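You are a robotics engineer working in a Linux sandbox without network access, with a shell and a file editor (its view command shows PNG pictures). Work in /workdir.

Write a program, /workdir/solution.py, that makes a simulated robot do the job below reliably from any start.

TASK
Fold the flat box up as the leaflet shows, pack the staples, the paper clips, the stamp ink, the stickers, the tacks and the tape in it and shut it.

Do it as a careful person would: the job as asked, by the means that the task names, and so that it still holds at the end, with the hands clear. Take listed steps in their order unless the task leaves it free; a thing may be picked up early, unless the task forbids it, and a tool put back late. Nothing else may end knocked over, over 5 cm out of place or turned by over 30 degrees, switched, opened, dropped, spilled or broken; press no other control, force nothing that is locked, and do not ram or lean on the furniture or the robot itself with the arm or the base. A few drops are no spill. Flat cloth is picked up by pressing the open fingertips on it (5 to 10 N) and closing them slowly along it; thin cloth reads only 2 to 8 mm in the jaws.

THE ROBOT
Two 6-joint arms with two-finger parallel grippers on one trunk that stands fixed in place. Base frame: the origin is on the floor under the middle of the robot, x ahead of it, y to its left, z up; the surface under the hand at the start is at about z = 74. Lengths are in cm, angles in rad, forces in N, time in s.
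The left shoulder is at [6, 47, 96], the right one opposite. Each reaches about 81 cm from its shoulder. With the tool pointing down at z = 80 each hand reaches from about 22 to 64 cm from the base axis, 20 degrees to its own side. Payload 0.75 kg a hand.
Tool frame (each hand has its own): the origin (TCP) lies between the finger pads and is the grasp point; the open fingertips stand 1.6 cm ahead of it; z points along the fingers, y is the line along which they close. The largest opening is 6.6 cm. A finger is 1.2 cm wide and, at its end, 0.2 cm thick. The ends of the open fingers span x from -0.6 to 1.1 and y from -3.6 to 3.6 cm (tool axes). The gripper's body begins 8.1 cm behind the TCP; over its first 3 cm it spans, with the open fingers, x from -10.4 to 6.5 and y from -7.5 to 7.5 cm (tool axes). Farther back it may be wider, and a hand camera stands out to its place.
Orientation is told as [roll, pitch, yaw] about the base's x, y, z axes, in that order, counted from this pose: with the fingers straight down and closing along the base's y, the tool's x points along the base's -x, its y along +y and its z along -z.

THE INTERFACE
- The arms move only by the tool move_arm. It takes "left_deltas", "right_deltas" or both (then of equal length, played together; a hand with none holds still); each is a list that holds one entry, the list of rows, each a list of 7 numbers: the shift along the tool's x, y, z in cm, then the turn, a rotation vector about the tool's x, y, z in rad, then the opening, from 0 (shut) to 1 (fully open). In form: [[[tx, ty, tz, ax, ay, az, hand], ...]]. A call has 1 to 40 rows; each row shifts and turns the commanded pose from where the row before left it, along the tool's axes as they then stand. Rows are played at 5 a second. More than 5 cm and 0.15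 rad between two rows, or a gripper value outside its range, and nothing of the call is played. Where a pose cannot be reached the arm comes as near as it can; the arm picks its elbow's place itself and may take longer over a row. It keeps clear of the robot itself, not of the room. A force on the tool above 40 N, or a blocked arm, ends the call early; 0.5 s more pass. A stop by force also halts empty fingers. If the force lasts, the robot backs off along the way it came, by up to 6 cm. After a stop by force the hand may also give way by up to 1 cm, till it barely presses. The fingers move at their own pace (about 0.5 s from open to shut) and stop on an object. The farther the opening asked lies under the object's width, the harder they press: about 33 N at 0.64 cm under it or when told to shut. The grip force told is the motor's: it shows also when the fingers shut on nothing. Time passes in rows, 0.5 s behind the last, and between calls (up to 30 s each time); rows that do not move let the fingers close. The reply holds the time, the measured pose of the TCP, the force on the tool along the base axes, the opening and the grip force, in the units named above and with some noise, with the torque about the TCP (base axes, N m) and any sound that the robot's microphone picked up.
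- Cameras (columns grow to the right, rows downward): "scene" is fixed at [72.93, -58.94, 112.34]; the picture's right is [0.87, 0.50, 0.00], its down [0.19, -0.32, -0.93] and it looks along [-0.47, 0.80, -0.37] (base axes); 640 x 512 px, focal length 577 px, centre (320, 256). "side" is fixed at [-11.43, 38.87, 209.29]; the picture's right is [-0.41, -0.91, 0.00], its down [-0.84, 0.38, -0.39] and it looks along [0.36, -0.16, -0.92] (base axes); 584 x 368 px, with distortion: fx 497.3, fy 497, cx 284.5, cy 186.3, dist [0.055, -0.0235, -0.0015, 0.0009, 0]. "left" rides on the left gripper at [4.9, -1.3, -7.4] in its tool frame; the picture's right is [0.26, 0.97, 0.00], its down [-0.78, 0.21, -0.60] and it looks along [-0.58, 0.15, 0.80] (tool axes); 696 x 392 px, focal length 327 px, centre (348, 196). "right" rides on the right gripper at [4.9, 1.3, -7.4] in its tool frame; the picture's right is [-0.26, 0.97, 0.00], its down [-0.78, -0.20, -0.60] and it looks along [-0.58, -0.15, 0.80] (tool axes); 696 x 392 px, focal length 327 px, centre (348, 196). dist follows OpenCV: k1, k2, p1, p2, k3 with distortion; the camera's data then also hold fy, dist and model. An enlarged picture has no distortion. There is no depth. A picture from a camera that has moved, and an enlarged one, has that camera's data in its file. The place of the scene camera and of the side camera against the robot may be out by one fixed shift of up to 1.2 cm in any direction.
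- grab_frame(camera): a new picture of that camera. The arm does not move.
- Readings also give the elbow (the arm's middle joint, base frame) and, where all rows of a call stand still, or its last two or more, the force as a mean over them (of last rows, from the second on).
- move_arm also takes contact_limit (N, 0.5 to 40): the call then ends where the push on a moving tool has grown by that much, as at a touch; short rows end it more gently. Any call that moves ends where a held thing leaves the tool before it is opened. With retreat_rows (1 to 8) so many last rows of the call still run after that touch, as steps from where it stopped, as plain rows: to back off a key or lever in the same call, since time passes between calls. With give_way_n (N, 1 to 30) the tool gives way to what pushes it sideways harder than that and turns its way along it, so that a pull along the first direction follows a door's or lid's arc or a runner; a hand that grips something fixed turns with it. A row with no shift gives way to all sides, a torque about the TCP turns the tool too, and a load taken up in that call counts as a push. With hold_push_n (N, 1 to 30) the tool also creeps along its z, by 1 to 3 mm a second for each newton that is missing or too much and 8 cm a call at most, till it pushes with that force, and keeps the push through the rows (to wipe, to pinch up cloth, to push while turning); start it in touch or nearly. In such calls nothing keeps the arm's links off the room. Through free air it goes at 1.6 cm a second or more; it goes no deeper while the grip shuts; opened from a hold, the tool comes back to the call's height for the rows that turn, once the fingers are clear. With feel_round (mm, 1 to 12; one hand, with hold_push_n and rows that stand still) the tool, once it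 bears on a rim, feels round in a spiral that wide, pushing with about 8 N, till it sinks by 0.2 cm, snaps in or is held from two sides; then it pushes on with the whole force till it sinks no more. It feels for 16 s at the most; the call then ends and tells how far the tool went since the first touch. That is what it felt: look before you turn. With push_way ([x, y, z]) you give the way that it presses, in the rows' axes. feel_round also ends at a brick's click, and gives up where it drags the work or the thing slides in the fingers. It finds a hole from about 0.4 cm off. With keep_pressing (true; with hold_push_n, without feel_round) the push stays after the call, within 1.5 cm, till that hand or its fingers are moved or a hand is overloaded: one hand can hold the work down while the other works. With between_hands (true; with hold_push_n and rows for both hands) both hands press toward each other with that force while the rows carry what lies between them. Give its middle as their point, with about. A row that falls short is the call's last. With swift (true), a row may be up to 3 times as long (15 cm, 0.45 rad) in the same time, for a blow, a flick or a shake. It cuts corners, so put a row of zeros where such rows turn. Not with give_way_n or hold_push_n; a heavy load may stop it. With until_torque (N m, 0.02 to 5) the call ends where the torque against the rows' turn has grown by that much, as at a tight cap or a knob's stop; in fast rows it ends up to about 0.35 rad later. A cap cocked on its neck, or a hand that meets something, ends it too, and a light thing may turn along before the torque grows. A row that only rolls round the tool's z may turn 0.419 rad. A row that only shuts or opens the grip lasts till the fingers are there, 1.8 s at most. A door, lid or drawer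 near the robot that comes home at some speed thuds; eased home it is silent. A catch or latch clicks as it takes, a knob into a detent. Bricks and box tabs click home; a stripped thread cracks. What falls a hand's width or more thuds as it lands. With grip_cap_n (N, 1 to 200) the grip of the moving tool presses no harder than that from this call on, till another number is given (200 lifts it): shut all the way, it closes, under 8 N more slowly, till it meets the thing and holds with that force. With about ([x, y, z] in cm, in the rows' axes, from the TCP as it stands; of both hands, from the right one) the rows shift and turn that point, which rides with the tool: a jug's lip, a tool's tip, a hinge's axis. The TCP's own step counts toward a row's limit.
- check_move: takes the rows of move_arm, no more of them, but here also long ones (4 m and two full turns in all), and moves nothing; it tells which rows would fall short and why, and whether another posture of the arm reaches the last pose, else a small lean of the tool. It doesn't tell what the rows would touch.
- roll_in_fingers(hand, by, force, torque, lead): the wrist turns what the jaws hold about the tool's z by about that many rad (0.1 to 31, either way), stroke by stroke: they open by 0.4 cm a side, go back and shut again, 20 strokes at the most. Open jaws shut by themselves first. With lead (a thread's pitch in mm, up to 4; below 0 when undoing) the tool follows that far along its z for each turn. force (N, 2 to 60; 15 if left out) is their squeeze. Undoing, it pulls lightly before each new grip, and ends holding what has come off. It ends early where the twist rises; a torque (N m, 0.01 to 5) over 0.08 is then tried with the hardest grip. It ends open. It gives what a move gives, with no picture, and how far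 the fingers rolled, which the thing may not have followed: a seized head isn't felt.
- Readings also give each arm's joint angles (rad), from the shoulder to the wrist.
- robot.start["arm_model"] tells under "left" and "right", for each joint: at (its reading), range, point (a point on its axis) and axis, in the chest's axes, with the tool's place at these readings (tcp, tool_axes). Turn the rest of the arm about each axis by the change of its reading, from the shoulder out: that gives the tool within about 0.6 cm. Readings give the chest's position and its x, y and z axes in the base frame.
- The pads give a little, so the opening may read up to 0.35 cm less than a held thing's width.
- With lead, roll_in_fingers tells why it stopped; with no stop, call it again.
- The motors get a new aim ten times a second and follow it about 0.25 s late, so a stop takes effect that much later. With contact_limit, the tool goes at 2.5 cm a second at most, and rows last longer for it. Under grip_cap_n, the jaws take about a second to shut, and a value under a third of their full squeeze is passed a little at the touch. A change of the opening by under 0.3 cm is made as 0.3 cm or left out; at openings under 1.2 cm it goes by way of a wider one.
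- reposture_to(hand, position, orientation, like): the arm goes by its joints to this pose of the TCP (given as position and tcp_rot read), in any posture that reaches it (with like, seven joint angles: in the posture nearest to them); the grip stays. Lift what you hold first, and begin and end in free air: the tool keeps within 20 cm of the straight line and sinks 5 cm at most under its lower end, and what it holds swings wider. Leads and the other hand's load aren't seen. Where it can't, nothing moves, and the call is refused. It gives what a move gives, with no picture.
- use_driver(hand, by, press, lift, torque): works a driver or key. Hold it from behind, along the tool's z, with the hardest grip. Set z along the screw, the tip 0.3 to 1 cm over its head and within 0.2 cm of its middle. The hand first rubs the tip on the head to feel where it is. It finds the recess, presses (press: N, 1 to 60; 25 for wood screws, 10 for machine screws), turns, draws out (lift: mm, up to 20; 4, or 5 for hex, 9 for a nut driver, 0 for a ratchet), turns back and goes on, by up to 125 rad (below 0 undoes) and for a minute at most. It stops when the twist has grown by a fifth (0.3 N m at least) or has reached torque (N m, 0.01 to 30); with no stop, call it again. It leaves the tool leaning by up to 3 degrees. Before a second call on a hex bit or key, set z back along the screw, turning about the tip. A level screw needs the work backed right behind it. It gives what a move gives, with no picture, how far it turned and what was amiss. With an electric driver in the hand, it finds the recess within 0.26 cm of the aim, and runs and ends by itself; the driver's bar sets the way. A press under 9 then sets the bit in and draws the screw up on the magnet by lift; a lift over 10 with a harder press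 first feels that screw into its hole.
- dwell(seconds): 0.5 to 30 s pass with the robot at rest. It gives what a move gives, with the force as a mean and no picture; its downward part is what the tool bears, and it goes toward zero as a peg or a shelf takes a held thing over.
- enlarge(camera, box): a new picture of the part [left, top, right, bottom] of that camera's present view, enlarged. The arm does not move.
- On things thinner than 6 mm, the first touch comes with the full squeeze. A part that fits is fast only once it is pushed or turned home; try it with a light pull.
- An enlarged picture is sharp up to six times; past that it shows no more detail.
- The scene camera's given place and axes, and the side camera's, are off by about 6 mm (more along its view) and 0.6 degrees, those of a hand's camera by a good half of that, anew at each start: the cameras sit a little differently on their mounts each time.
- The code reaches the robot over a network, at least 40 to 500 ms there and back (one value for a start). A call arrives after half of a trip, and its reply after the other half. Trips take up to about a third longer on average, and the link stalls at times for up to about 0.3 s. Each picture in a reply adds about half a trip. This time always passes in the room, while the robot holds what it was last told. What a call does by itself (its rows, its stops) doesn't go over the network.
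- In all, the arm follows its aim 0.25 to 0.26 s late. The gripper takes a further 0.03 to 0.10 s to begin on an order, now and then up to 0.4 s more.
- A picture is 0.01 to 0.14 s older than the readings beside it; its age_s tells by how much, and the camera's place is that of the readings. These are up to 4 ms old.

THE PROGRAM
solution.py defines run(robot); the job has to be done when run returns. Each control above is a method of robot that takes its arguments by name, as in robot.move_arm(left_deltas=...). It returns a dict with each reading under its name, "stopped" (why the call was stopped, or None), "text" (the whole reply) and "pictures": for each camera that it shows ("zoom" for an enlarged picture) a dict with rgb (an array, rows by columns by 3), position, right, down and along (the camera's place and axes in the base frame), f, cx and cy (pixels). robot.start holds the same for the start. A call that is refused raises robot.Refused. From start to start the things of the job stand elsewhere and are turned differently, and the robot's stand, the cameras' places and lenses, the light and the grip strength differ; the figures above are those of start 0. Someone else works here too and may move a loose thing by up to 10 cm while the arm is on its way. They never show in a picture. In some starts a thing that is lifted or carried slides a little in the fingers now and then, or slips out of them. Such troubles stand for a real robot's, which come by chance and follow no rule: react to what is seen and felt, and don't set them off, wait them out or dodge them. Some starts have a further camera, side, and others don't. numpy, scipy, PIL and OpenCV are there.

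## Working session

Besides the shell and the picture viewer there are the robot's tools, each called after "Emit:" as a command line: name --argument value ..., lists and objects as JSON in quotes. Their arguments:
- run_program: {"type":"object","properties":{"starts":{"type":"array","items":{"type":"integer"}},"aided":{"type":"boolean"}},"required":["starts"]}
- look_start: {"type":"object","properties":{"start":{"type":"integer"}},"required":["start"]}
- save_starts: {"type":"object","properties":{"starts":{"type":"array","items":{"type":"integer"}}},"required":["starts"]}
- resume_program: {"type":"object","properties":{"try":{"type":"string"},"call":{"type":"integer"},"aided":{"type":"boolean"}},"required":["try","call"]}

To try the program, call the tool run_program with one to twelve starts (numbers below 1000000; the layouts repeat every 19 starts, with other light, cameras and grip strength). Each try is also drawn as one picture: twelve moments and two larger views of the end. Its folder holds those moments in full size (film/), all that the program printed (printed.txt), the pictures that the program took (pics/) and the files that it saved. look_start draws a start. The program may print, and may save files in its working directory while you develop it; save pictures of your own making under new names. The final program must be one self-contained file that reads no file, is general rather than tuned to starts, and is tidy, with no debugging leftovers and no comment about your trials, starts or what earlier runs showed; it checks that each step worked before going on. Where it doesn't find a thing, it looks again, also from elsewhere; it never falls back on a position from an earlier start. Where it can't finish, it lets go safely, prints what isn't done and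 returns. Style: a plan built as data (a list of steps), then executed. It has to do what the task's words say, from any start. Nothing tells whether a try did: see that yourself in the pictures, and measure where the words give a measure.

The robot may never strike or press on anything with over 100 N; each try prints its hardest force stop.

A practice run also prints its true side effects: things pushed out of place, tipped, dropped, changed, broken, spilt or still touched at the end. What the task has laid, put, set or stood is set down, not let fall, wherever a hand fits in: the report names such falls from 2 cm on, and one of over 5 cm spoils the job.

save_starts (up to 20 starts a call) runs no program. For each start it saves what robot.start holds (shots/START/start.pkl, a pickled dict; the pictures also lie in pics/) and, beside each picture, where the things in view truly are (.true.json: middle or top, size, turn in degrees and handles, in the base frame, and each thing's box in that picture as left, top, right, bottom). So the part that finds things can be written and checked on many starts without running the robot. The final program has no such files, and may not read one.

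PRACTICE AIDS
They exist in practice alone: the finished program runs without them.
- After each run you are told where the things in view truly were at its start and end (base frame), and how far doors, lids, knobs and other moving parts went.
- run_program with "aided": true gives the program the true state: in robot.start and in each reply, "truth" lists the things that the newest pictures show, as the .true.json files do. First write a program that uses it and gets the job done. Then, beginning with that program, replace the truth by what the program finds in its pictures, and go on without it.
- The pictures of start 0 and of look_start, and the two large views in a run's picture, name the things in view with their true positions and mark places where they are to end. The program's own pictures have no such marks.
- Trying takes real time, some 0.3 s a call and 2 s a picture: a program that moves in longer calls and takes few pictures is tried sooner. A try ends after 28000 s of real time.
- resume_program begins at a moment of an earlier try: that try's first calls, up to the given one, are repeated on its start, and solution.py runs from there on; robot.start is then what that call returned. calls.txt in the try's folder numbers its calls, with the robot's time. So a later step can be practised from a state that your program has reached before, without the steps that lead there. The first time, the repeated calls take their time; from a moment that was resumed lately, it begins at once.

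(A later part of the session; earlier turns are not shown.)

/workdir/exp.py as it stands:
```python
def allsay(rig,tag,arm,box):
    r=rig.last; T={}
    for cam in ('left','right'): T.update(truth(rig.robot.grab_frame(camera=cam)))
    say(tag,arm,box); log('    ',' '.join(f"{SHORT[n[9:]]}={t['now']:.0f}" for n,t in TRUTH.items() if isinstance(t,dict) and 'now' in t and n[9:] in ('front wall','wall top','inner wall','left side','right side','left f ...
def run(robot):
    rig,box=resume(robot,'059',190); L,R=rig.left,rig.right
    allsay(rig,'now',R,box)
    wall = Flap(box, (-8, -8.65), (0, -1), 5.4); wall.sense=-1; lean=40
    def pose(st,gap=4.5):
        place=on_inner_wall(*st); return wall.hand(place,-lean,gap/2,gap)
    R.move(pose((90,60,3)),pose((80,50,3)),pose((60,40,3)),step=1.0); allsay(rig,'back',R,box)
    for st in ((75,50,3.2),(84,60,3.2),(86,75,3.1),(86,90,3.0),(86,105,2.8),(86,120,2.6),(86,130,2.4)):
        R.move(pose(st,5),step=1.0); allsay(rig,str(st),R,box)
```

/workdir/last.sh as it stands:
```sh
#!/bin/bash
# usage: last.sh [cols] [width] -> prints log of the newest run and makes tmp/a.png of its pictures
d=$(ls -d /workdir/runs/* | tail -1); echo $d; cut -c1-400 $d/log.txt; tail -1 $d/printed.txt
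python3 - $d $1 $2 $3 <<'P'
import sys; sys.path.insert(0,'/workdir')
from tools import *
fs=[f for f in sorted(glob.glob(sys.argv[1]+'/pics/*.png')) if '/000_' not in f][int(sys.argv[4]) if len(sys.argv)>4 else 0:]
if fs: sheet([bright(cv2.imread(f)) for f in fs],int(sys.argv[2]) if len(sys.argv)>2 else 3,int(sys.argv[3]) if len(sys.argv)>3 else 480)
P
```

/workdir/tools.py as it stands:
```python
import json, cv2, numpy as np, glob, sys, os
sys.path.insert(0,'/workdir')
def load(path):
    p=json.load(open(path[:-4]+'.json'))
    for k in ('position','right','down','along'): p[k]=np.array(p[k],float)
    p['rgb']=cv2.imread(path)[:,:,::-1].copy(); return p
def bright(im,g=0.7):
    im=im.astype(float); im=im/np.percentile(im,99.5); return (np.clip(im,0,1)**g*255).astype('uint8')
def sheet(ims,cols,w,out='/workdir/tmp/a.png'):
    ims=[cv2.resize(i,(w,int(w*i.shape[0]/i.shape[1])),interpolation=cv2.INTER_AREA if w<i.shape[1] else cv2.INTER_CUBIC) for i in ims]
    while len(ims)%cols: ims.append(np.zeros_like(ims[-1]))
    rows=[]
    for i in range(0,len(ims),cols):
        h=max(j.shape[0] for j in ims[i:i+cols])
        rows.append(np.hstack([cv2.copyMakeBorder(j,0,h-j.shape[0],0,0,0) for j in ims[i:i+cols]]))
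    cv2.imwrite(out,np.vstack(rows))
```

```bash
cd /workdir && ./last.sh 4 400; python3 - <<'P'
from tools import *
fs=sorted(glob.glob('runs/060*/pics/*.png')); fs=[f for f in fs if '/000_' not in f]; print(len(fs)); sheet([bright(cv2.imread(f)) for f in fs[:2]+fs[-2:]],2,640)
P
```

```text
/workdir/runs/060_start11
#192 now t=390 r tip=[-6.82 -6.66  5.75] miss=[1.1 0.8 2.2] F=[ 1  4 12] o=3.89/6 box=38.4,24.4,0,0 LFE=120 WT=27 IW=41 FW=97 LBE=79 LS=72 RBE=80
     LFE=120 IW=41 WT=27 FW=97 LS=72 RFE=79 RS=77 ['LFE', 'BW', 'WT', 'IW', 'FW', 'LBE', 'LS', 'RBE']
#195 back t=393 r tip=[ -7.49 -13.01   6.96] miss=[ 0.5 -0.2  0. ] F=[ 2  4 -1] o=4.55/0 box=38.4,24.4,0,0 LFE=78 IW=22 WT=13 FW=61
     LFE=78 IW=22 WT=13 FW=61 LS=71 RFE=79 RS=77 ['LFE', 'BW', 'IW', 'WT', 'LBE', 'RBE', 'FW', 'LS']
#198 (75, 50, 3.2) t=395 r tip=[ -7.34 -10.53   6.94] miss=[ 0.7 -0.4 -0.1] F=[-2 -5  1] o=4.85/0 box=38.4,24.4,0,0 LFE=86 FW=80
     LFE=86 IW=22 WT=13 FW=80 LS=71 RFE=79 RS=77 ['LFE', 'BW', 'WT', 'IW', 'LBE', 'FW', 'RBE', 'LS']
#201 (84, 60, 3.2) t=398 r tip=[-7.3  -8.62  6.7 ] miss=[ 0.7 -0.2  0.2] F=[-2 -6  3] o=4.85/0 box=38.4,24.4,0,0 LFE=98 WT=15 IW=24 FW=93
     LFE=98 IW=24 WT=15 FW=93 LS=72 RFE=79 RS=77 ['LFE', 'BW', 'WT', 'IW', 'FW', 'LBE', 'RBE', 'LS']
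#204 (86, 75, 3.1) t=400 r tip=[-7.17 -7.81  6.15] miss=[ 0.8 -0.1  0.6] F=[-2 -6  4] o=4.88/0 box=38.4,24.4,0,0 LFE=108 WT=22 IW=30 FW=96
     LFE=108 IW=30 WT=22 FW=96 LS=72 RFE=79 RS=77 ['LFE', 'BW', 'WT', 'IW', 'FW', 'LBE', 'RBE', 'LS']
#207 (86, 90, 3.0) t=401 r tip=[-7.22 -7.49  5.7 ] miss=[0.8 0.1 0.9] F=[-3 -5  7] o=4.88/2 box=38.4,24.4,0,0 LFE=114 WT=26 IW=35 FW=97
     LFE=114 IW=35 WT=26 FW=97 LS=72 RFE=79 RS=77 ['LFE', 'BW', 'WT', 'IW', 'FW', 'LBE', 'RBE', 'LS']
#210 (86, 105, 2.8) t=403 r tip=[-7.19 -7.23  5.63] miss=[0.8 0.5 1.7] F=[-1 -1 10] o=4.92/2 box=38.4,24.4,0,0 LFE=117 IW=37 FW=98
     LFE=117 IW=37 WT=26 FW=98 LS=72 RFE=79 RS=77 ['LFE', 'BW', 'WT', 'IW', 'FW', 'LBE', 'LS', 'RBE']
#213 (86, 120, 2.6) t=405 r tip=[-7.16 -7.13  5.48] miss=[0.8 0.9 2.2] F=[ 0  0 13] o=4.96/3 box=38.4,24.4,0,0 LFE=120 WT=27
     LFE=120 IW=38 WT=27 FW=98 LS=71 RFE=79 RS=77 ['LFE', 'BW', 'WT', 'FW', 'IW', 'LBE', 'LS', 'RBE']
#216 (86, 130, 2.4) t=407 r tip=[-7.2  -7.47  5.55] miss=[0.8 0.9 2.6] F=[2 5 6] o=4.96/3 box=38.4,24.4,0,0 LFE=114 IW=39 FW=96 LS=70
     LFE=114 IW=39 WT=26 FW=96 LS=70 RFE=79 RS=77 ['LFE', 'BW', 'WT', 'IW', 'FW', 'LBE', 'RBE', 'LS']
18
```

View /workdir/tmp/a.png

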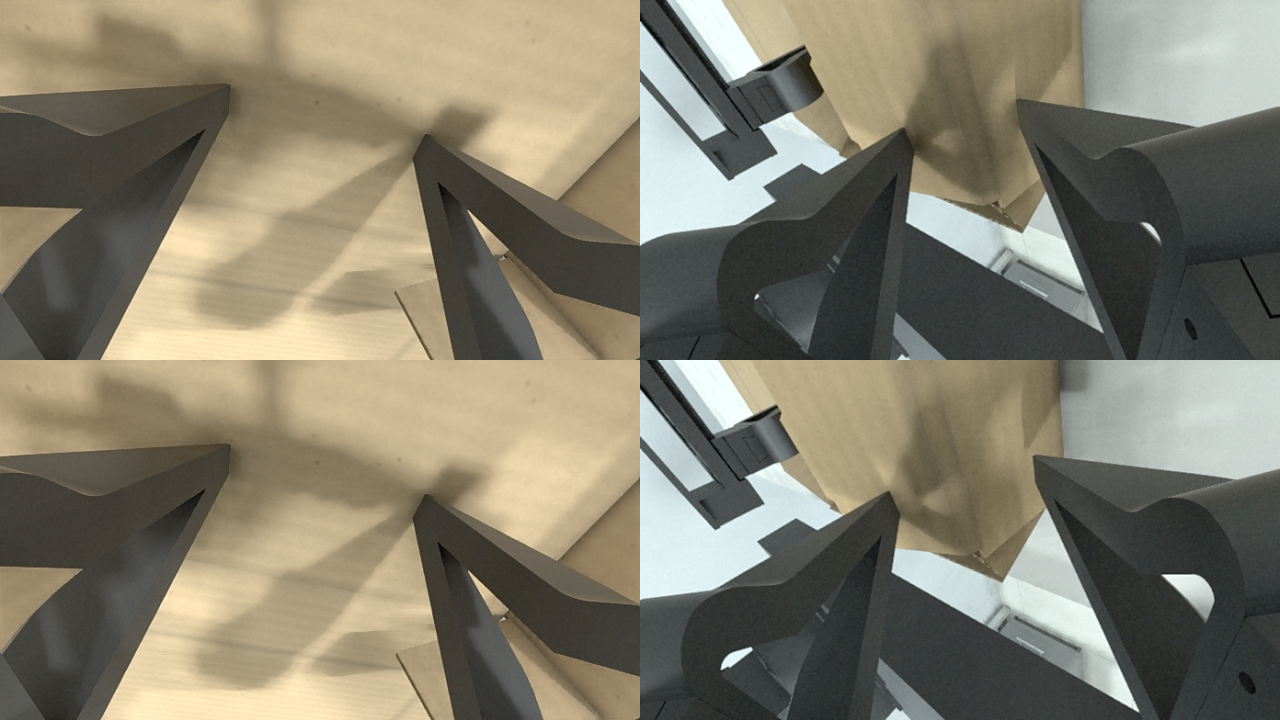

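```bash
cd /workdir && ls && wc -l src/*.py dev.py exp.py && cat src/10_geometry.py src/20_arm.py
```

```text
build.sh
dev.py
exp.py
exp_fold.py
kit.py
last.sh
model.py
pics
runs
shots
solution.py
src
start0
tmp
tools.py
vis0.py
  124 src/10_geometry.py
  222 src/20_arm.py
   37 src/30_view.py
  127 src/40_blank.py
   42 src/50_survey.py
  172 src/60_folding.py
   34 src/65_front.py
  124 dev.py
   13 exp.py
  895 total
from itertools import product

import cv2
import numpy as np
from scipy import ndimage
from scipy.optimize import least_squares
from scipy.spatial.transform import Rotation

# ---------------------------------------------------------------- geometry

X, Y, Z = np.eye(3)
DOWN = np.diag([-1.0, 1.0, -1.0])


def unit(v):
    v = np.asarray(v, float)
    return v / np.linalg.norm(v)


def spin(vector):
    """Rotation matrix of a rotation vector."""
    x, y, z = vector
    angle = (x * x + y * y + z * z) ** 0.5
    if angle < 1e-9:
        return np.eye(3)
    k = np.array([[0, -z, y], [z, 0, -x], [-y, x, 0]]) / angle
    return np.eye(3) + np.sin(angle) * k + (1 - np.cos(angle)) * k @ k


def rot(axis, degrees):
    return spin(unit(axis) * np.radians(degrees))


def turn_of(matrix):
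    return Rotation.from_matrix(matrix).as_rotvec()


def frame(along, across):
    """Tool axes with the fingers pointing along one way and closing across another."""
    z = unit(along)
    y = unit(across - z * np.dot(across, z))
    return np.column_stack([np.cross(y, z), y, z])


# ---------------------------------------------------------------- the arms' kinematics

SHOULDER = {"left": np.array([6.0, 47.0, 96.0]), "right": np.array([6.0, -47.0, 96.0])}
HANDED = {"left": -1, "right": 1}
UPPER_ARM, FOREARM, HAND, CROOK = 30.594, 30.0, 19.97, 0.1974
LOWEST = np.array([-3.054, -1.815, 0.035, -3.054, -1.833, -3.054])
HIGHEST = np.array([3.054, 1.222, 3.107, 3.054, 2.199, 3.054])
FLANGE = np.array([[0.0, 0.0, 1.0], [0.0, 1.0, 0.0], [-1.0, 0.0, 0.0]])
STIFFNESS = np.array([50.0, 300.0, 170.0, 40.0, 100.0, 10.0])
TIP_X, TIP_Z, SPAN = 0.38, 1.55, 6.6


def links(side, q):
    """Tool point, tool axes, elbow and wrist at the joint angles q."""
    s = HANDED[side]
    axes = spin(Z * s * q[0]) @ spin(Y * q[1])
    elbow = SHOULDER[side] + axes @ [6.0, 0.0, 30.0]
    axes = axes @ spin(Y * (q[2] - np.pi / 2))
    wrist = elbow + axes[:, 0] * FOREARM
    axes = axes @ spin(X * s * q[3]) @ spin(Y * q[4]) @ spin(X * s * q[5]) @ FLANGE
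    return wrist + HAND * axes[:, 2], axes, elbow, wrist


def forward(side, q):
    return links(side, q)[:2]


def tip_jacobian(side, q, across):
    """How a finger's end, so far off the tool's middle, moves with each joint."""
    def end(angles):
        point, axes = forward(side, angles)
        return point + axes @ [TIP_X, across, TIP_Z]

    return np.column_stack([(end(q + step) - end(q)) / 1e-4 for step in np.eye(6) * 1e-4])


def postures(side, point, axes):
    """Both sets of joint angles that give a tool pose; none where it is too far."""
    s = HANDED[side]
    w = point - HAND * axes[:, 2] - SHOULDER[side]
    far = np.linalg.norm(w)
    if not 5 < far < UPPER_ARM + FOREARM - 0.02:
        return []
    waist = np.arctan2(w[1], w[0])
    lift = np.arccos(w[2] / far) - np.arccos((UPPER_ARM ** 2 + far ** 2 - FOREARM ** 2) / (2 * UPPER_ARM * far))
    bend = np.pi - np.arccos((UPPER_ARM ** 2 + FOREARM ** 2 - far ** 2) / (2 * UPPER_ARM * FOREARM))
    m = (spin(Z * waist) @ spin(Y * (lift + bend - np.pi / 2))).T @ axes @ FLANGE.T
    pitch = np.arccos(np.clip(m[0, 0], -1, 1))
    return [np.array([s * waist, lift - CROOK, bend + CROOK, s * np.arctan2(k * m[1, 0], -k * m[2, 0]),
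                      k * pitch, s * np.arctan2(k * m[0, 1], k * m[0, 2])]) for k in (1, -1)]


def nearest_posture(side, point, axes, like):
    found = postures(side, point, axes)
    return min(found, key=lambda q: np.abs(q - like).sum()) if found else None


def eased_posture(side, point, axes, like):
    """The posture next to the one before; where the wrist is nearly straight, the hand leans aside rather than whirl."""
    q = nearest_posture(side, point, axes, like)
    if q is None or abs(q[3] - like[3]) < 0.16 or min(abs(q[4]), abs(like[4])) > 0.4:
        return q
    roll = like[3] + np.clip(q[3] - like[3], -0.16, 0.16)

    def misfit(x):
        there, turned = forward(side, np.insert(x, 3, roll))
        return np.r_[there - point + (turned - axes)[:, 2] * TIP_Z, turn_of(axes.T @ turned) * [30, 2, 10], x - np.delete(like, 3)]

    return np.insert(least_squares(misfit, np.delete(like, 3), method="lm", xtol=1e-4).x, 3, roll)


def within_limits(q, margin=0.0):
    return q is not None and bool(np.all(q > LOWEST + margin) and np.all(q < HIGHEST - margin))


def by_tip(point, axes, across=0.0):
    """Tool pose that puts the fingers' end, so far off the middle, at a point."""
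    return np.asarray(point, float) - axes @ [TIP_X, across, TIP_Z], axes


# ---------------------------------------------------------------- moving an arm

class Trouble(Exception):
    """A step did not work out."""


class Arm:
    """One arm, moved in true coordinates: joint offsets, sag and friction are made up for."""

    push = (np.zeros(3), 0.0)

    def __init__(self, rig, side):
        self.rig, self.side = rig, side
        self.offset = np.zeros(6)
        self.mount = np.zeros(6)
        self.trim = np.zeros(6)
        self.way = np.zeros(6)
        self.opening = SPAN
        self.adrift = True
        self.aim = self.read()
        self.goal = self.joints()

    def reading(self, name):
        return self.rig.last[f"{self.side}_{name}"]

    def read(self):
        axes = Rotation.from_euler("xyz", self.reading("tcp_rot")).as_matrix() @ DOWN
        return np.array(self.reading("position"), float), axes

    def joints(self):
        return np.delete(np.array(self.reading("joint angles"), float), 2) + self.offset

    def pose(self):
        return forward(self.side, self.joints())

    def lag(self, q, way):
        """How far the joints stay behind their aim, under gravity and friction."""
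        point, _, elbow, wrist = links(self.side, q)
        out = [np.hypot(*(p - SHOULDER[self.side])[:2]) for p in (elbow, wrist, point)]
        load = 0.105 * out[0] + 0.08 * out[1] + 0.035 * out[2]
        sag = np.array([0, 2.3 * load, 5, 0, 0, 0])
        friction = np.array([5, 5 + 1.05 * load, 8, 3, 2.5, 5])
        return (way * friction - sag) / 1000 - self.trim

    def strain(self, q):
        """How far beyond their place the joints must aim for a finger to push as it should."""
        force, across = self.push
        if not np.any(force):
            return np.zeros(6)
        return force @ tip_jacobian(self.side, q, across) / 100 / STIFFNESS

    def rows(self, joint_path, openings, pace=1):
        """The rows that take the arm through these true joint angles."""
        rows = []
        for q, opening in zip(joint_path, openings):
            self.way = np.clip(self.way + (q - self.goal) / 0.002, -1, 1)
            aim = q - self.offset + self.lag(q, self.way) + self.strain(q)
            point, axes = forward(self.side, np.clip(aim, LOWEST + 0.003, HIGHEST - 0.003))
            shift, turn = point - self.aim[0], turn_of(self.aim[1].T @ axes)
            parts = int(max(np.linalg.norm(shift) / 4.9, np.linalg.norm(turn) / 0.148) / pace) + 1
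            for part in range(parts):
                now = self.aim[1] @ spin(turn * part / parts)
                rows.append([*map(float, now.T @ shift / parts), *map(float, turn / parts), float(np.clip(opening / SPAN, 0, 1))])
            self.aim, self.goal, self.opening = (point, axes), q, opening
        return rows

    def track(self, poses, step, turn, start=None):
        """Joint angles and openings along straight lines through poses (point, axes[, opening])."""
        q, opening = self.goal if start is None else start, self.opening
        point, axes = forward(self.side, q)
        path, openings = [], []
        for pose in poses:
            wide = pose[2] if len(pose) > 2 else opening
            shift, twist = pose[0] - point, turn_of(axes.T @ pose[1])
            parts = int(max(np.linalg.norm(shift) / step, np.linalg.norm(twist) / turn) - 1e-6) + 1
            share = 0.0
            while share < 1 - 1e-6:
                stride = min(1 / parts, 1 - share)
                ahead = nearest_posture(self.side, point + (share + stride) * shift, axes @ spin((share + stride) * twist), q)
                if ahead is not None and abs(ahead[3] - q[3]) > 0.2:
                    stride = min(stride, max(0.15 / abs(ahead[3] - q[3]), 0.02 / (np.linalg.norm(twist) / parts + 0.02)) / parts)
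                share += stride
                before, q = q, eased_posture(self.side, point + share * shift, axes @ spin(share * twist), q)
                if not within_limits(q) or np.abs(q - before).max() > 1.0:
                    raise Trouble(f"the {self.side} hand cannot reach {np.round(pose[0])}")
                path.append(q)
                openings.append(opening + share * (wide - opening))
            point, axes, opening = pose[0], pose[1], wide
        return path, openings

    def play(self, path, openings, **options):
        return self.rig.play({self: self.rows(path, openings, 3 if options.get("swift") else 1)}, **options)

    def move(self, *poses, step=2.5, turn=0.11, **options):
        return self.play(*self.track(poses, step, turn), **options)

    def swing(self, q, opening=None, **options):
        """Goes to joint angles by the straight way in joint space."""
        opening = self.opening if opening is None else opening
        path, last = [], forward(self.side, self.goal)
        for share in np.linspace(0, 1, 121)[1:]:
            here = self.goal + share * (q - self.goal)
            point, axes = forward(self.side, here)
            if share == 1 or np.linalg.norm(point - last[0]) > 3.2 or np.linalg.norm(turn_of(last[1].T @ axes)) > 0.105:
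                path.append(here)
                last = point, axes
        return self.play(path, [opening] * len(path), **options)

    def posture_for(self, poses):
        """The joint angles at the first pose from which all the others can be passed through, or None."""
        found = []
        for q in postures(self.side, *poses[0][:2]):
            try:
                path = self.track(poses, 4.0, 0.2, q)[0]
            except Trouble:
                continue
            if all(within_limits(p, 0.09) for p in path):
                found.append(q)
        return max(found, key=lambda q: q[4]) if found else None

    def effort(self, poses):
        """How far the joints have to turn to begin a path; infinite if it cannot be followed."""
        q = self.posture_for(poses)
        return np.inf if q is None else np.abs(q - self.goal).max() + 10 * (q[4] < 0)

    def begin(self, poses, opening, height):
        """Goes over at a safe height to above the first pose of a path."""
        above = [np.r_[poses[0][0][:2], max(height, poses[0][0][2])], poses[0][1]]
        q = self.posture_for([above, *poses])
        if q is None:
            raise Trouble(f"the {self.side} hand cannot work at {np.round(poses[0][0])}")
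        self.rise(height)
        self.swing(q, opening, grip_cap_n=200)
        if self.adrift:
            self.rezero()

    def rise(self, height):
        lack = height - forward(self.side, self.goal)[0][2]
        if lack > 0.5:
            self.shift(Z * lack)

    def shift(self, by, **options):
        point, axes = forward(self.side, self.goal)
        return self.move((point + by, axes), **options)

    def grip(self, opening, **options):
        return self.play([self.goal], [opening], **options)

    def give(self):
        """How soft the arm is here, against its stiffness at half reach."""
        return max(0.8, (np.hypot(*(forward(self.side, self.goal)[0] - SHOULDER[self.side])[:2]) / 36) ** 2)

    def miss(self):
        return self.pose()[0] - forward(self.side, self.goal)[0]

    def settle(self, tolerance=0.12, tries=3):
        """In free air: corrects the aim until the hand is where it should be."""
        for _ in range(tries):
            wanted = self.goal - self.joints()
            if np.linalg.norm(self.miss()) < tolerance and np.abs(wanted).max() < 0.012:
                break
            self.trim -= np.clip(wanted, -0.03, 0.03)
            self.way = np.where(np.abs(wanted) > 0.003, np.sign(wanted), self.way)
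            self.play([self.goal], [self.opening])

    def resync(self):
        """After a stop the aim is where the arm has got to."""
        self.goal, self.aim, self.way = self.joints(), self.read(), np.zeros(6)
        self.adrift = True

    def rezero(self):
        """In free air: tells the controller outright where the aim is."""
        turned = Rotation.from_matrix(self.aim[1] @ DOWN).as_euler("xyz")
        self.rig.last = self.rig.robot.reposture_to(hand=self.side, position=self.aim[0].tolist(), orientation=turned.tolist(),
                                                    like=list(self.reading("joint angles")))
        self.adrift = False

    def picture(self):
        """The hand camera's picture with the joint readings at which it was taken."""
        view = View(self.rig.robot.grab_frame(camera=self.side)["pictures"][self.side])
        view.joints = self.joints() - self.offset
        view.opening = self.reading("opening")
        view.point, view.axes = self.camera(view.joints)
        return view

    def camera(self, joints, offset=None, mount=None):
        offset = self.offset if offset is None else offset
        mount = self.mount if mount is None else mount
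        point, axes = forward(self.side, joints + offset)
        place, turned = self.rig.hand_camera[self.side]
        return point + axes @ (place + mount[:3]), axes @ spin(mount[3:]) @ turned


class Rig:
    """The robot, its newest readings and its two arms."""

    def __init__(self, robot):
        self.robot, self.last = robot, robot.start
        self.left, self.right = Arm(self, "left"), Arm(self, "right")
        self.hand_camera = {}
        for arm in (self.left, self.right):
            view, (point, axes) = View(robot.start["pictures"][arm.side]), arm.read()
            self.hand_camera[arm.side] = axes.T @ (view.point - point), axes.T @ view.axes

    def play(self, rows, **options):
        """Plays rows of one or both arms; tells whether all of them were reached."""
        count = max(len(r) for r in rows.values())
        for arm, own in rows.items():
            own += [[0.0] * 6 + [own[-1][6]]] * (count - len(own))
        for first in range(0, count, 40):
            deltas = {f"{arm.side}_deltas": [own[first:first + 40]] for arm, own in rows.items()}
            self.last = self.robot.move_arm(**deltas, **options)
            if self.last["stopped"] or "out of reach" in self.last["text"]:
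                for arm in rows:
                    arm.resync()
                return False
        return True

    def picture(self, camera):
        return View(self.robot.grab_frame(camera=camera)["pictures"][camera])
```

```bash
cd /workdir && cat src/30_view.py src/40_blank.py src/50_survey.py
```

```text
# ---------------------------------------------------------------- pictures

class View:
    """A picture and the camera that took it."""

    def __init__(self, picture):
        self.rgb = np.asarray(picture["rgb"])
        self.point = np.array(picture["position"], float)
        u, _, v = np.linalg.svd(np.column_stack([picture[k] for k in ("right", "down", "along")]))
        self.axes = u @ v
        self.focal = np.array([picture["f"], picture.get("fy") or picture["f"]], float)
        self.centre = np.array([picture["cx"], picture["cy"]], float) - 0.5
        self.dist = np.zeros(5) if picture.get("dist") is None else np.resize(np.array(picture["dist"], float), 5)
        smooth = cv2.GaussianBlur(self.rgb.astype(np.float32), (0, 0), 0.8)
        total = smooth.sum(2)
        self.light = total / np.percentile(total, 90)
        self.warmth = (smooth[..., 0] - smooth[..., 2]) / (total + 10)

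    def project(self, points, camera=None):
        point, axes = camera or (self.point, self.axes)
        local = (points - point) @ axes
        flat = local[..., :2] / np.maximum(local[..., 2:], 0.5)
        if self.dist.any():
            k1, k2, p1, p2, k3 = self.dist
            x, y = flat[..., 0], flat[..., 1]
            r2 = np.minimum(x * x + y * y, 1.0)
            k = 1 + r2 * (k1 + r2 * (k2 + r2 * k3))
            flat = np.stack([x * k + 2 * p1 * x * y + p2 * (r2 + 2 * x * x), y * k + p1 * (r2 + 2 * y * y) + 2 * p2 * x * y], -1)
        return flat * self.focal + self.centre

    def sample(self, image, pixels):
        return ndimage.map_coordinates(image, [pixels[..., 1], pixels[..., 0]], order=1, cval=np.nan)

    def ahead(self, points):
        return (points - self.point) @ self.axes[:, 2] > 2


# ---------------------------------------------------------------- the box

# The box's own axes: x across it (to its right side), y from the front wall to the lid, z up,
# from the middle of its underside. Each panel: its parent, a point and the way of its crease, its outline.
CARD, TABLE = 0.3, 74.0


def mirrored(half):
    return half + [(-x, y) for x, y in half[::-1]]


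PANELS = {
    "base": (None, None, None, mirrored([(10.15, -8.65), (10.15, 8.65)])),
    "front wall": ("base", (0, -8.65), (-1, 0), mirrored([(10.3, -14.05), (10.3, -8.65)])),
    "wall top": ("front wall", (0, -14.05), (-1, 0), mirrored([(9.9, -14.65), (9.9, -14.05)])),
    "inner wall": ("wall top", (0, -14.65), (-1, 0),
                   mirrored([(3.8, -19.8), (4.0, -20.1), (7.2, -20.1), (7.4, -19.8), (9.6, -19.8), (9.9, -14.65)])),
    "back wall": ("base", (0, 8.65), (1, 0), mirrored([(10.2, 8.65), (10.2, 14.05)])),
    "lid": ("back wall", (0, 14.05), (1, 0), mirrored([(9.8, 14.05), (9.8, 30.45)])),
    "lid flap": ("lid", (0, 30.45), (1, 0), mirrored([(9.25, 30.45), (8.1, 34.95)])),
}
SIDE = [(10.15, -8.4), (15.5, -8.4), (15.5, 8.4), (10.15, 8.4)]
EAR = [(10.45, 8.4), (15.3, 8.4), (15.3, 12.4), (14.35, 14.36), (10.45, 14.36)]
WING = [(9.8, 14.7), (10.6, 14.9), (11.6, 15.5), (12.5, 16.5), (13.5, 18), (14.25, 19.65), (14.25, 28), (9.8, 29.75)]
for hand, s in HANDED.items():
    PANELS[f"{hand} side"] = ("base", (s * 10.15, 0), (0, -s), [(s * x, y) for x, y in SIDE][::s])
    PANELS[f"{hand} lid wing"] = ("lid", (s * 9.7, 0), (0, -s), [(s * x, y) for x, y in WING][::s])
    for end, t in (("front", -1), ("back", 1)):
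        PANELS[f"{hand} {end} ear"] = (f"{hand} side", (0, t * 8.25), (t, 0), [(s * x, t * y) for x, y in EAR][::s * t])


def blank_outline(step=0.6):
    """Points along the flat blank's rim, and their outward normals."""
    shapes = [np.array(panel[3], np.float32) for panel in PANELS.values()]
    points, normals = [], []
    for shape in shapes:
        for a, b in zip(shape, np.roll(shape, -1, 0)):
            length = np.linalg.norm(b - a)
            count = int(length / step) if length > 0.8 else 0
            normal = np.array([b[1] - a[1], a[0] - b[0]]) / length
            for share in (np.arange(count) + 0.5) / max(count, 1):
                point = a + share * (b - a)
                if all(cv2.pointPolygonTest(other, tuple(map(float, point + normal * out)), False) < 0
                       for other in shapes for out in (0.15, 0.5, 0.8)):
                    points.append([*point, CARD])
                    normals.append([*normal, 0])
    return np.array(points), np.array(normals)


RIM, RIM_NORMALS = blank_outline()


class Box:
    """Where the box stands and how far each crease is bent."""

    def __init__(self, x, y, z, yaw):
        self.origin, self.yaw = np.array([x, y, z], float), yaw
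        self.bend = dict.fromkeys(list(PANELS)[1:], 0.0)

    @property
    def axes(self):
        return rot(Z, self.yaw)

    def at(self, *point):
        return self.origin + np.squeeze(np.array(point, float)) @ self.axes.T

    def place(self, pose):
        """A pose in the box's axes, told in the robot's."""
        return (self.at(pose[0]), self.axes @ pose[1], *pose[2:])


def rim_matches(view, points, normals, camera, reach):
    """Where the card ends in a picture near each given rim point: which were found, pixels, pixel normals."""
    pixels = view.project(points, camera)
    way = view.project(points + 0.1 * normals, camera) - pixels
    way /= np.linalg.norm(way, axis=1)[:, None] + 1e-9
    steps = np.arange(-reach - 4, reach + 4.01, 0.5)
    line = pixels[:, None] + steps[:, None] * way[:, None]
    warmth, light = view.sample(view.warmth, line), view.sample(view.light, line)
    drop = np.nan_to_num((warmth[:, 4:-12] - warmth[:, 12:-4]) * (np.minimum(light[:, :-16], light[:, 16:]) > 0.42))
    best, rows = drop.argmax(1), np.arange(len(points))
    near = best[:, None] + 7 + np.arange(-4, 5)
    weight = np.clip(np.nan_to_num(warmth[:, :-2] - warmth[:, 2:])[rows[:, None], near], 0, None) ** 2 + 1e-12
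    along = (steps[near + 1] * weight).sum(1) / weight.sum(1)
    found = (drop[rows, best] > 0.06) & ((points - camera[0]) @ camera[1][:, 2] > 3)
    return found, pixels + along[:, None] * way, way


def lock_on_blank(view, box):
    """Matches the blank's rim in a hand camera's picture whose place is known only roughly."""
    points, normals = box.at(RIM), RIM_NORMALS @ box.axes.T
    change = np.zeros(6)

    def camera(x):
        return view.point + x[:3], spin(x[3:]) @ view.axes

    for reach in (45, 30, 20, 12, 6, 4):
        found, pixels, way = rim_matches(view, points, normals, camera(change), reach)

        def misfit(x):
            gaps = ((view.project(points[found], camera(x)) - pixels[found]) * way[found]).sum(1)
            return np.r_[gaps, x[:3] * 0.5, x[3:] * 5]

        change = least_squares(misfit, change, loss="cauchy", f_scale=max(0.5, reach / 6)).x
    good = np.flatnonzero(found)[np.abs(misfit(change)[:-6]) < 0.8]
    return RIM[good], pixels[good], way[good]


def calibrate(rig, box, matches):
    """Finds both arms' joint offsets and camera mounts, and the blank's place, from matched rims."""
    arms = (rig.left, rig.right)
    start = np.r_[rig.left.offset, rig.left.mount, rig.right.offset, rig.right.mount, box.origin, box.yaw]
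    spread = np.tile(np.r_[0.02, 0.015, 0.015, 0.05, 0.05, 0.05, [0.25] * 3, [0.006] * 3], 2)

    def misfit(x):
        blank, own = Box(*x[24:]), dict(zip(arms, x[:24].reshape(2, 2, 6)))
        gaps = [((view.project(blank.at(rim), arm.camera(view.joints, *own[arm])) - pixels) * way).sum(1)
                for arm, view, (rim, pixels, way) in matches]
        return np.r_[np.concatenate(gaps) * 0.3, x[:24] / spread, (x[26] - TABLE) * 5]

    x = least_squares(misfit, start, loss="soft_l1", f_scale=1.0, x_scale=np.r_[spread, 1, 1, 1, 1]).x
    for arm, (offset, mount) in zip(arms, x[:24].reshape(2, 2, 6)):
        arm.goal, arm.offset, arm.mount = arm.goal + offset - arm.offset, offset, mount
    box.origin, box.yaw = x[24:27], x[27]
    return np.median(np.abs(misfit(x)[:-25])) / 0.3


# ---------------------------------------------------------------- looking round

PARKED = {"left": np.array([32.0, 36.0, 100.0]), "right": np.array([30.0, -36.0, 100.0])}
BODY = np.array([(x, y, z) for x in (-10.4, -2.0, 6.5) for y in (-7.5, 0.0, 7.5) for z in (-8.1, -12.0)])


def look_pose(arm, target, far, axes):
    """The hand pose in which its camera sees a point from so far, above the fingers."""
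    place, turned = arm.rig.hand_camera[arm.side]
    return target - far * axes @ turned @ unit([0, -0.25, 1]) - axes @ place, axes


def lookouts(arm, box, count):
    """Postures, as unlike as can be, from which the hand's camera sees much of the flat blank."""
    rim, found = box.at(RIM), []
    place, turned = arm.rig.hand_camera[arm.side]
    for y, far, yaw, pitch, roll in product((-12, -3, 8, 20), (23, 30, 38), range(-90, 121, 30), (-15, 5, 25), (-25, 0, 25)):
        point, axes = look_pose(arm, box.at(0, y, 0), far, rot(Z, yaw) @ rot(Y, pitch) @ rot(X, roll) @ DOWN)
        q, body = (postures(arm.side, point, axes) or [None])[0], point + BODY @ axes.T
        if not within_limits(q, 0.15) or q[4] < 0.35 or min(point[2], body[:, 2].min()) < box.origin[2] + 9:
            continue
        if not 19 < body[:, 0].min() or body[:, 0].max() > rim[:, 0].max() + 2:
            continue
        local = (rim - point - axes @ place) @ axes @ turned
        seen = (np.abs(local[:, 0]) < local[:, 2]) & (-0.57 * local[:, 2] < local[:, 1]) & (local[:, 1] < 0.25 * local[:, 2])
        found.append((np.sum(30 / local[seen, 2]), q, axes))
    found = sorted(found, key=lambda item: -item[0])[:max(len(found) // 2, count)]
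    chosen = found[:1]
    while found and len(chosen) < count:
        chosen.append(max(found, key=lambda item: min(np.linalg.norm(item[2] - other[2]) + np.linalg.norm(item[1][:3] - other[1][:3])
                                                      for other in chosen)))
    tour, left = [arm.goal], [item[1] for item in chosen]
    while left:
        tour.append(left.pop(int(np.argmin([np.abs(q - tour[-1]).max() for q in left]))))
    return tour[1:]


def park(arm):
    arm.rise(PARKED[arm.side][2] - 10)
    arm.swing(postures(arm.side, PARKED[arm.side], DOWN)[0], grip_cap_n=200)
    if arm.adrift:
        arm.rezero()
```

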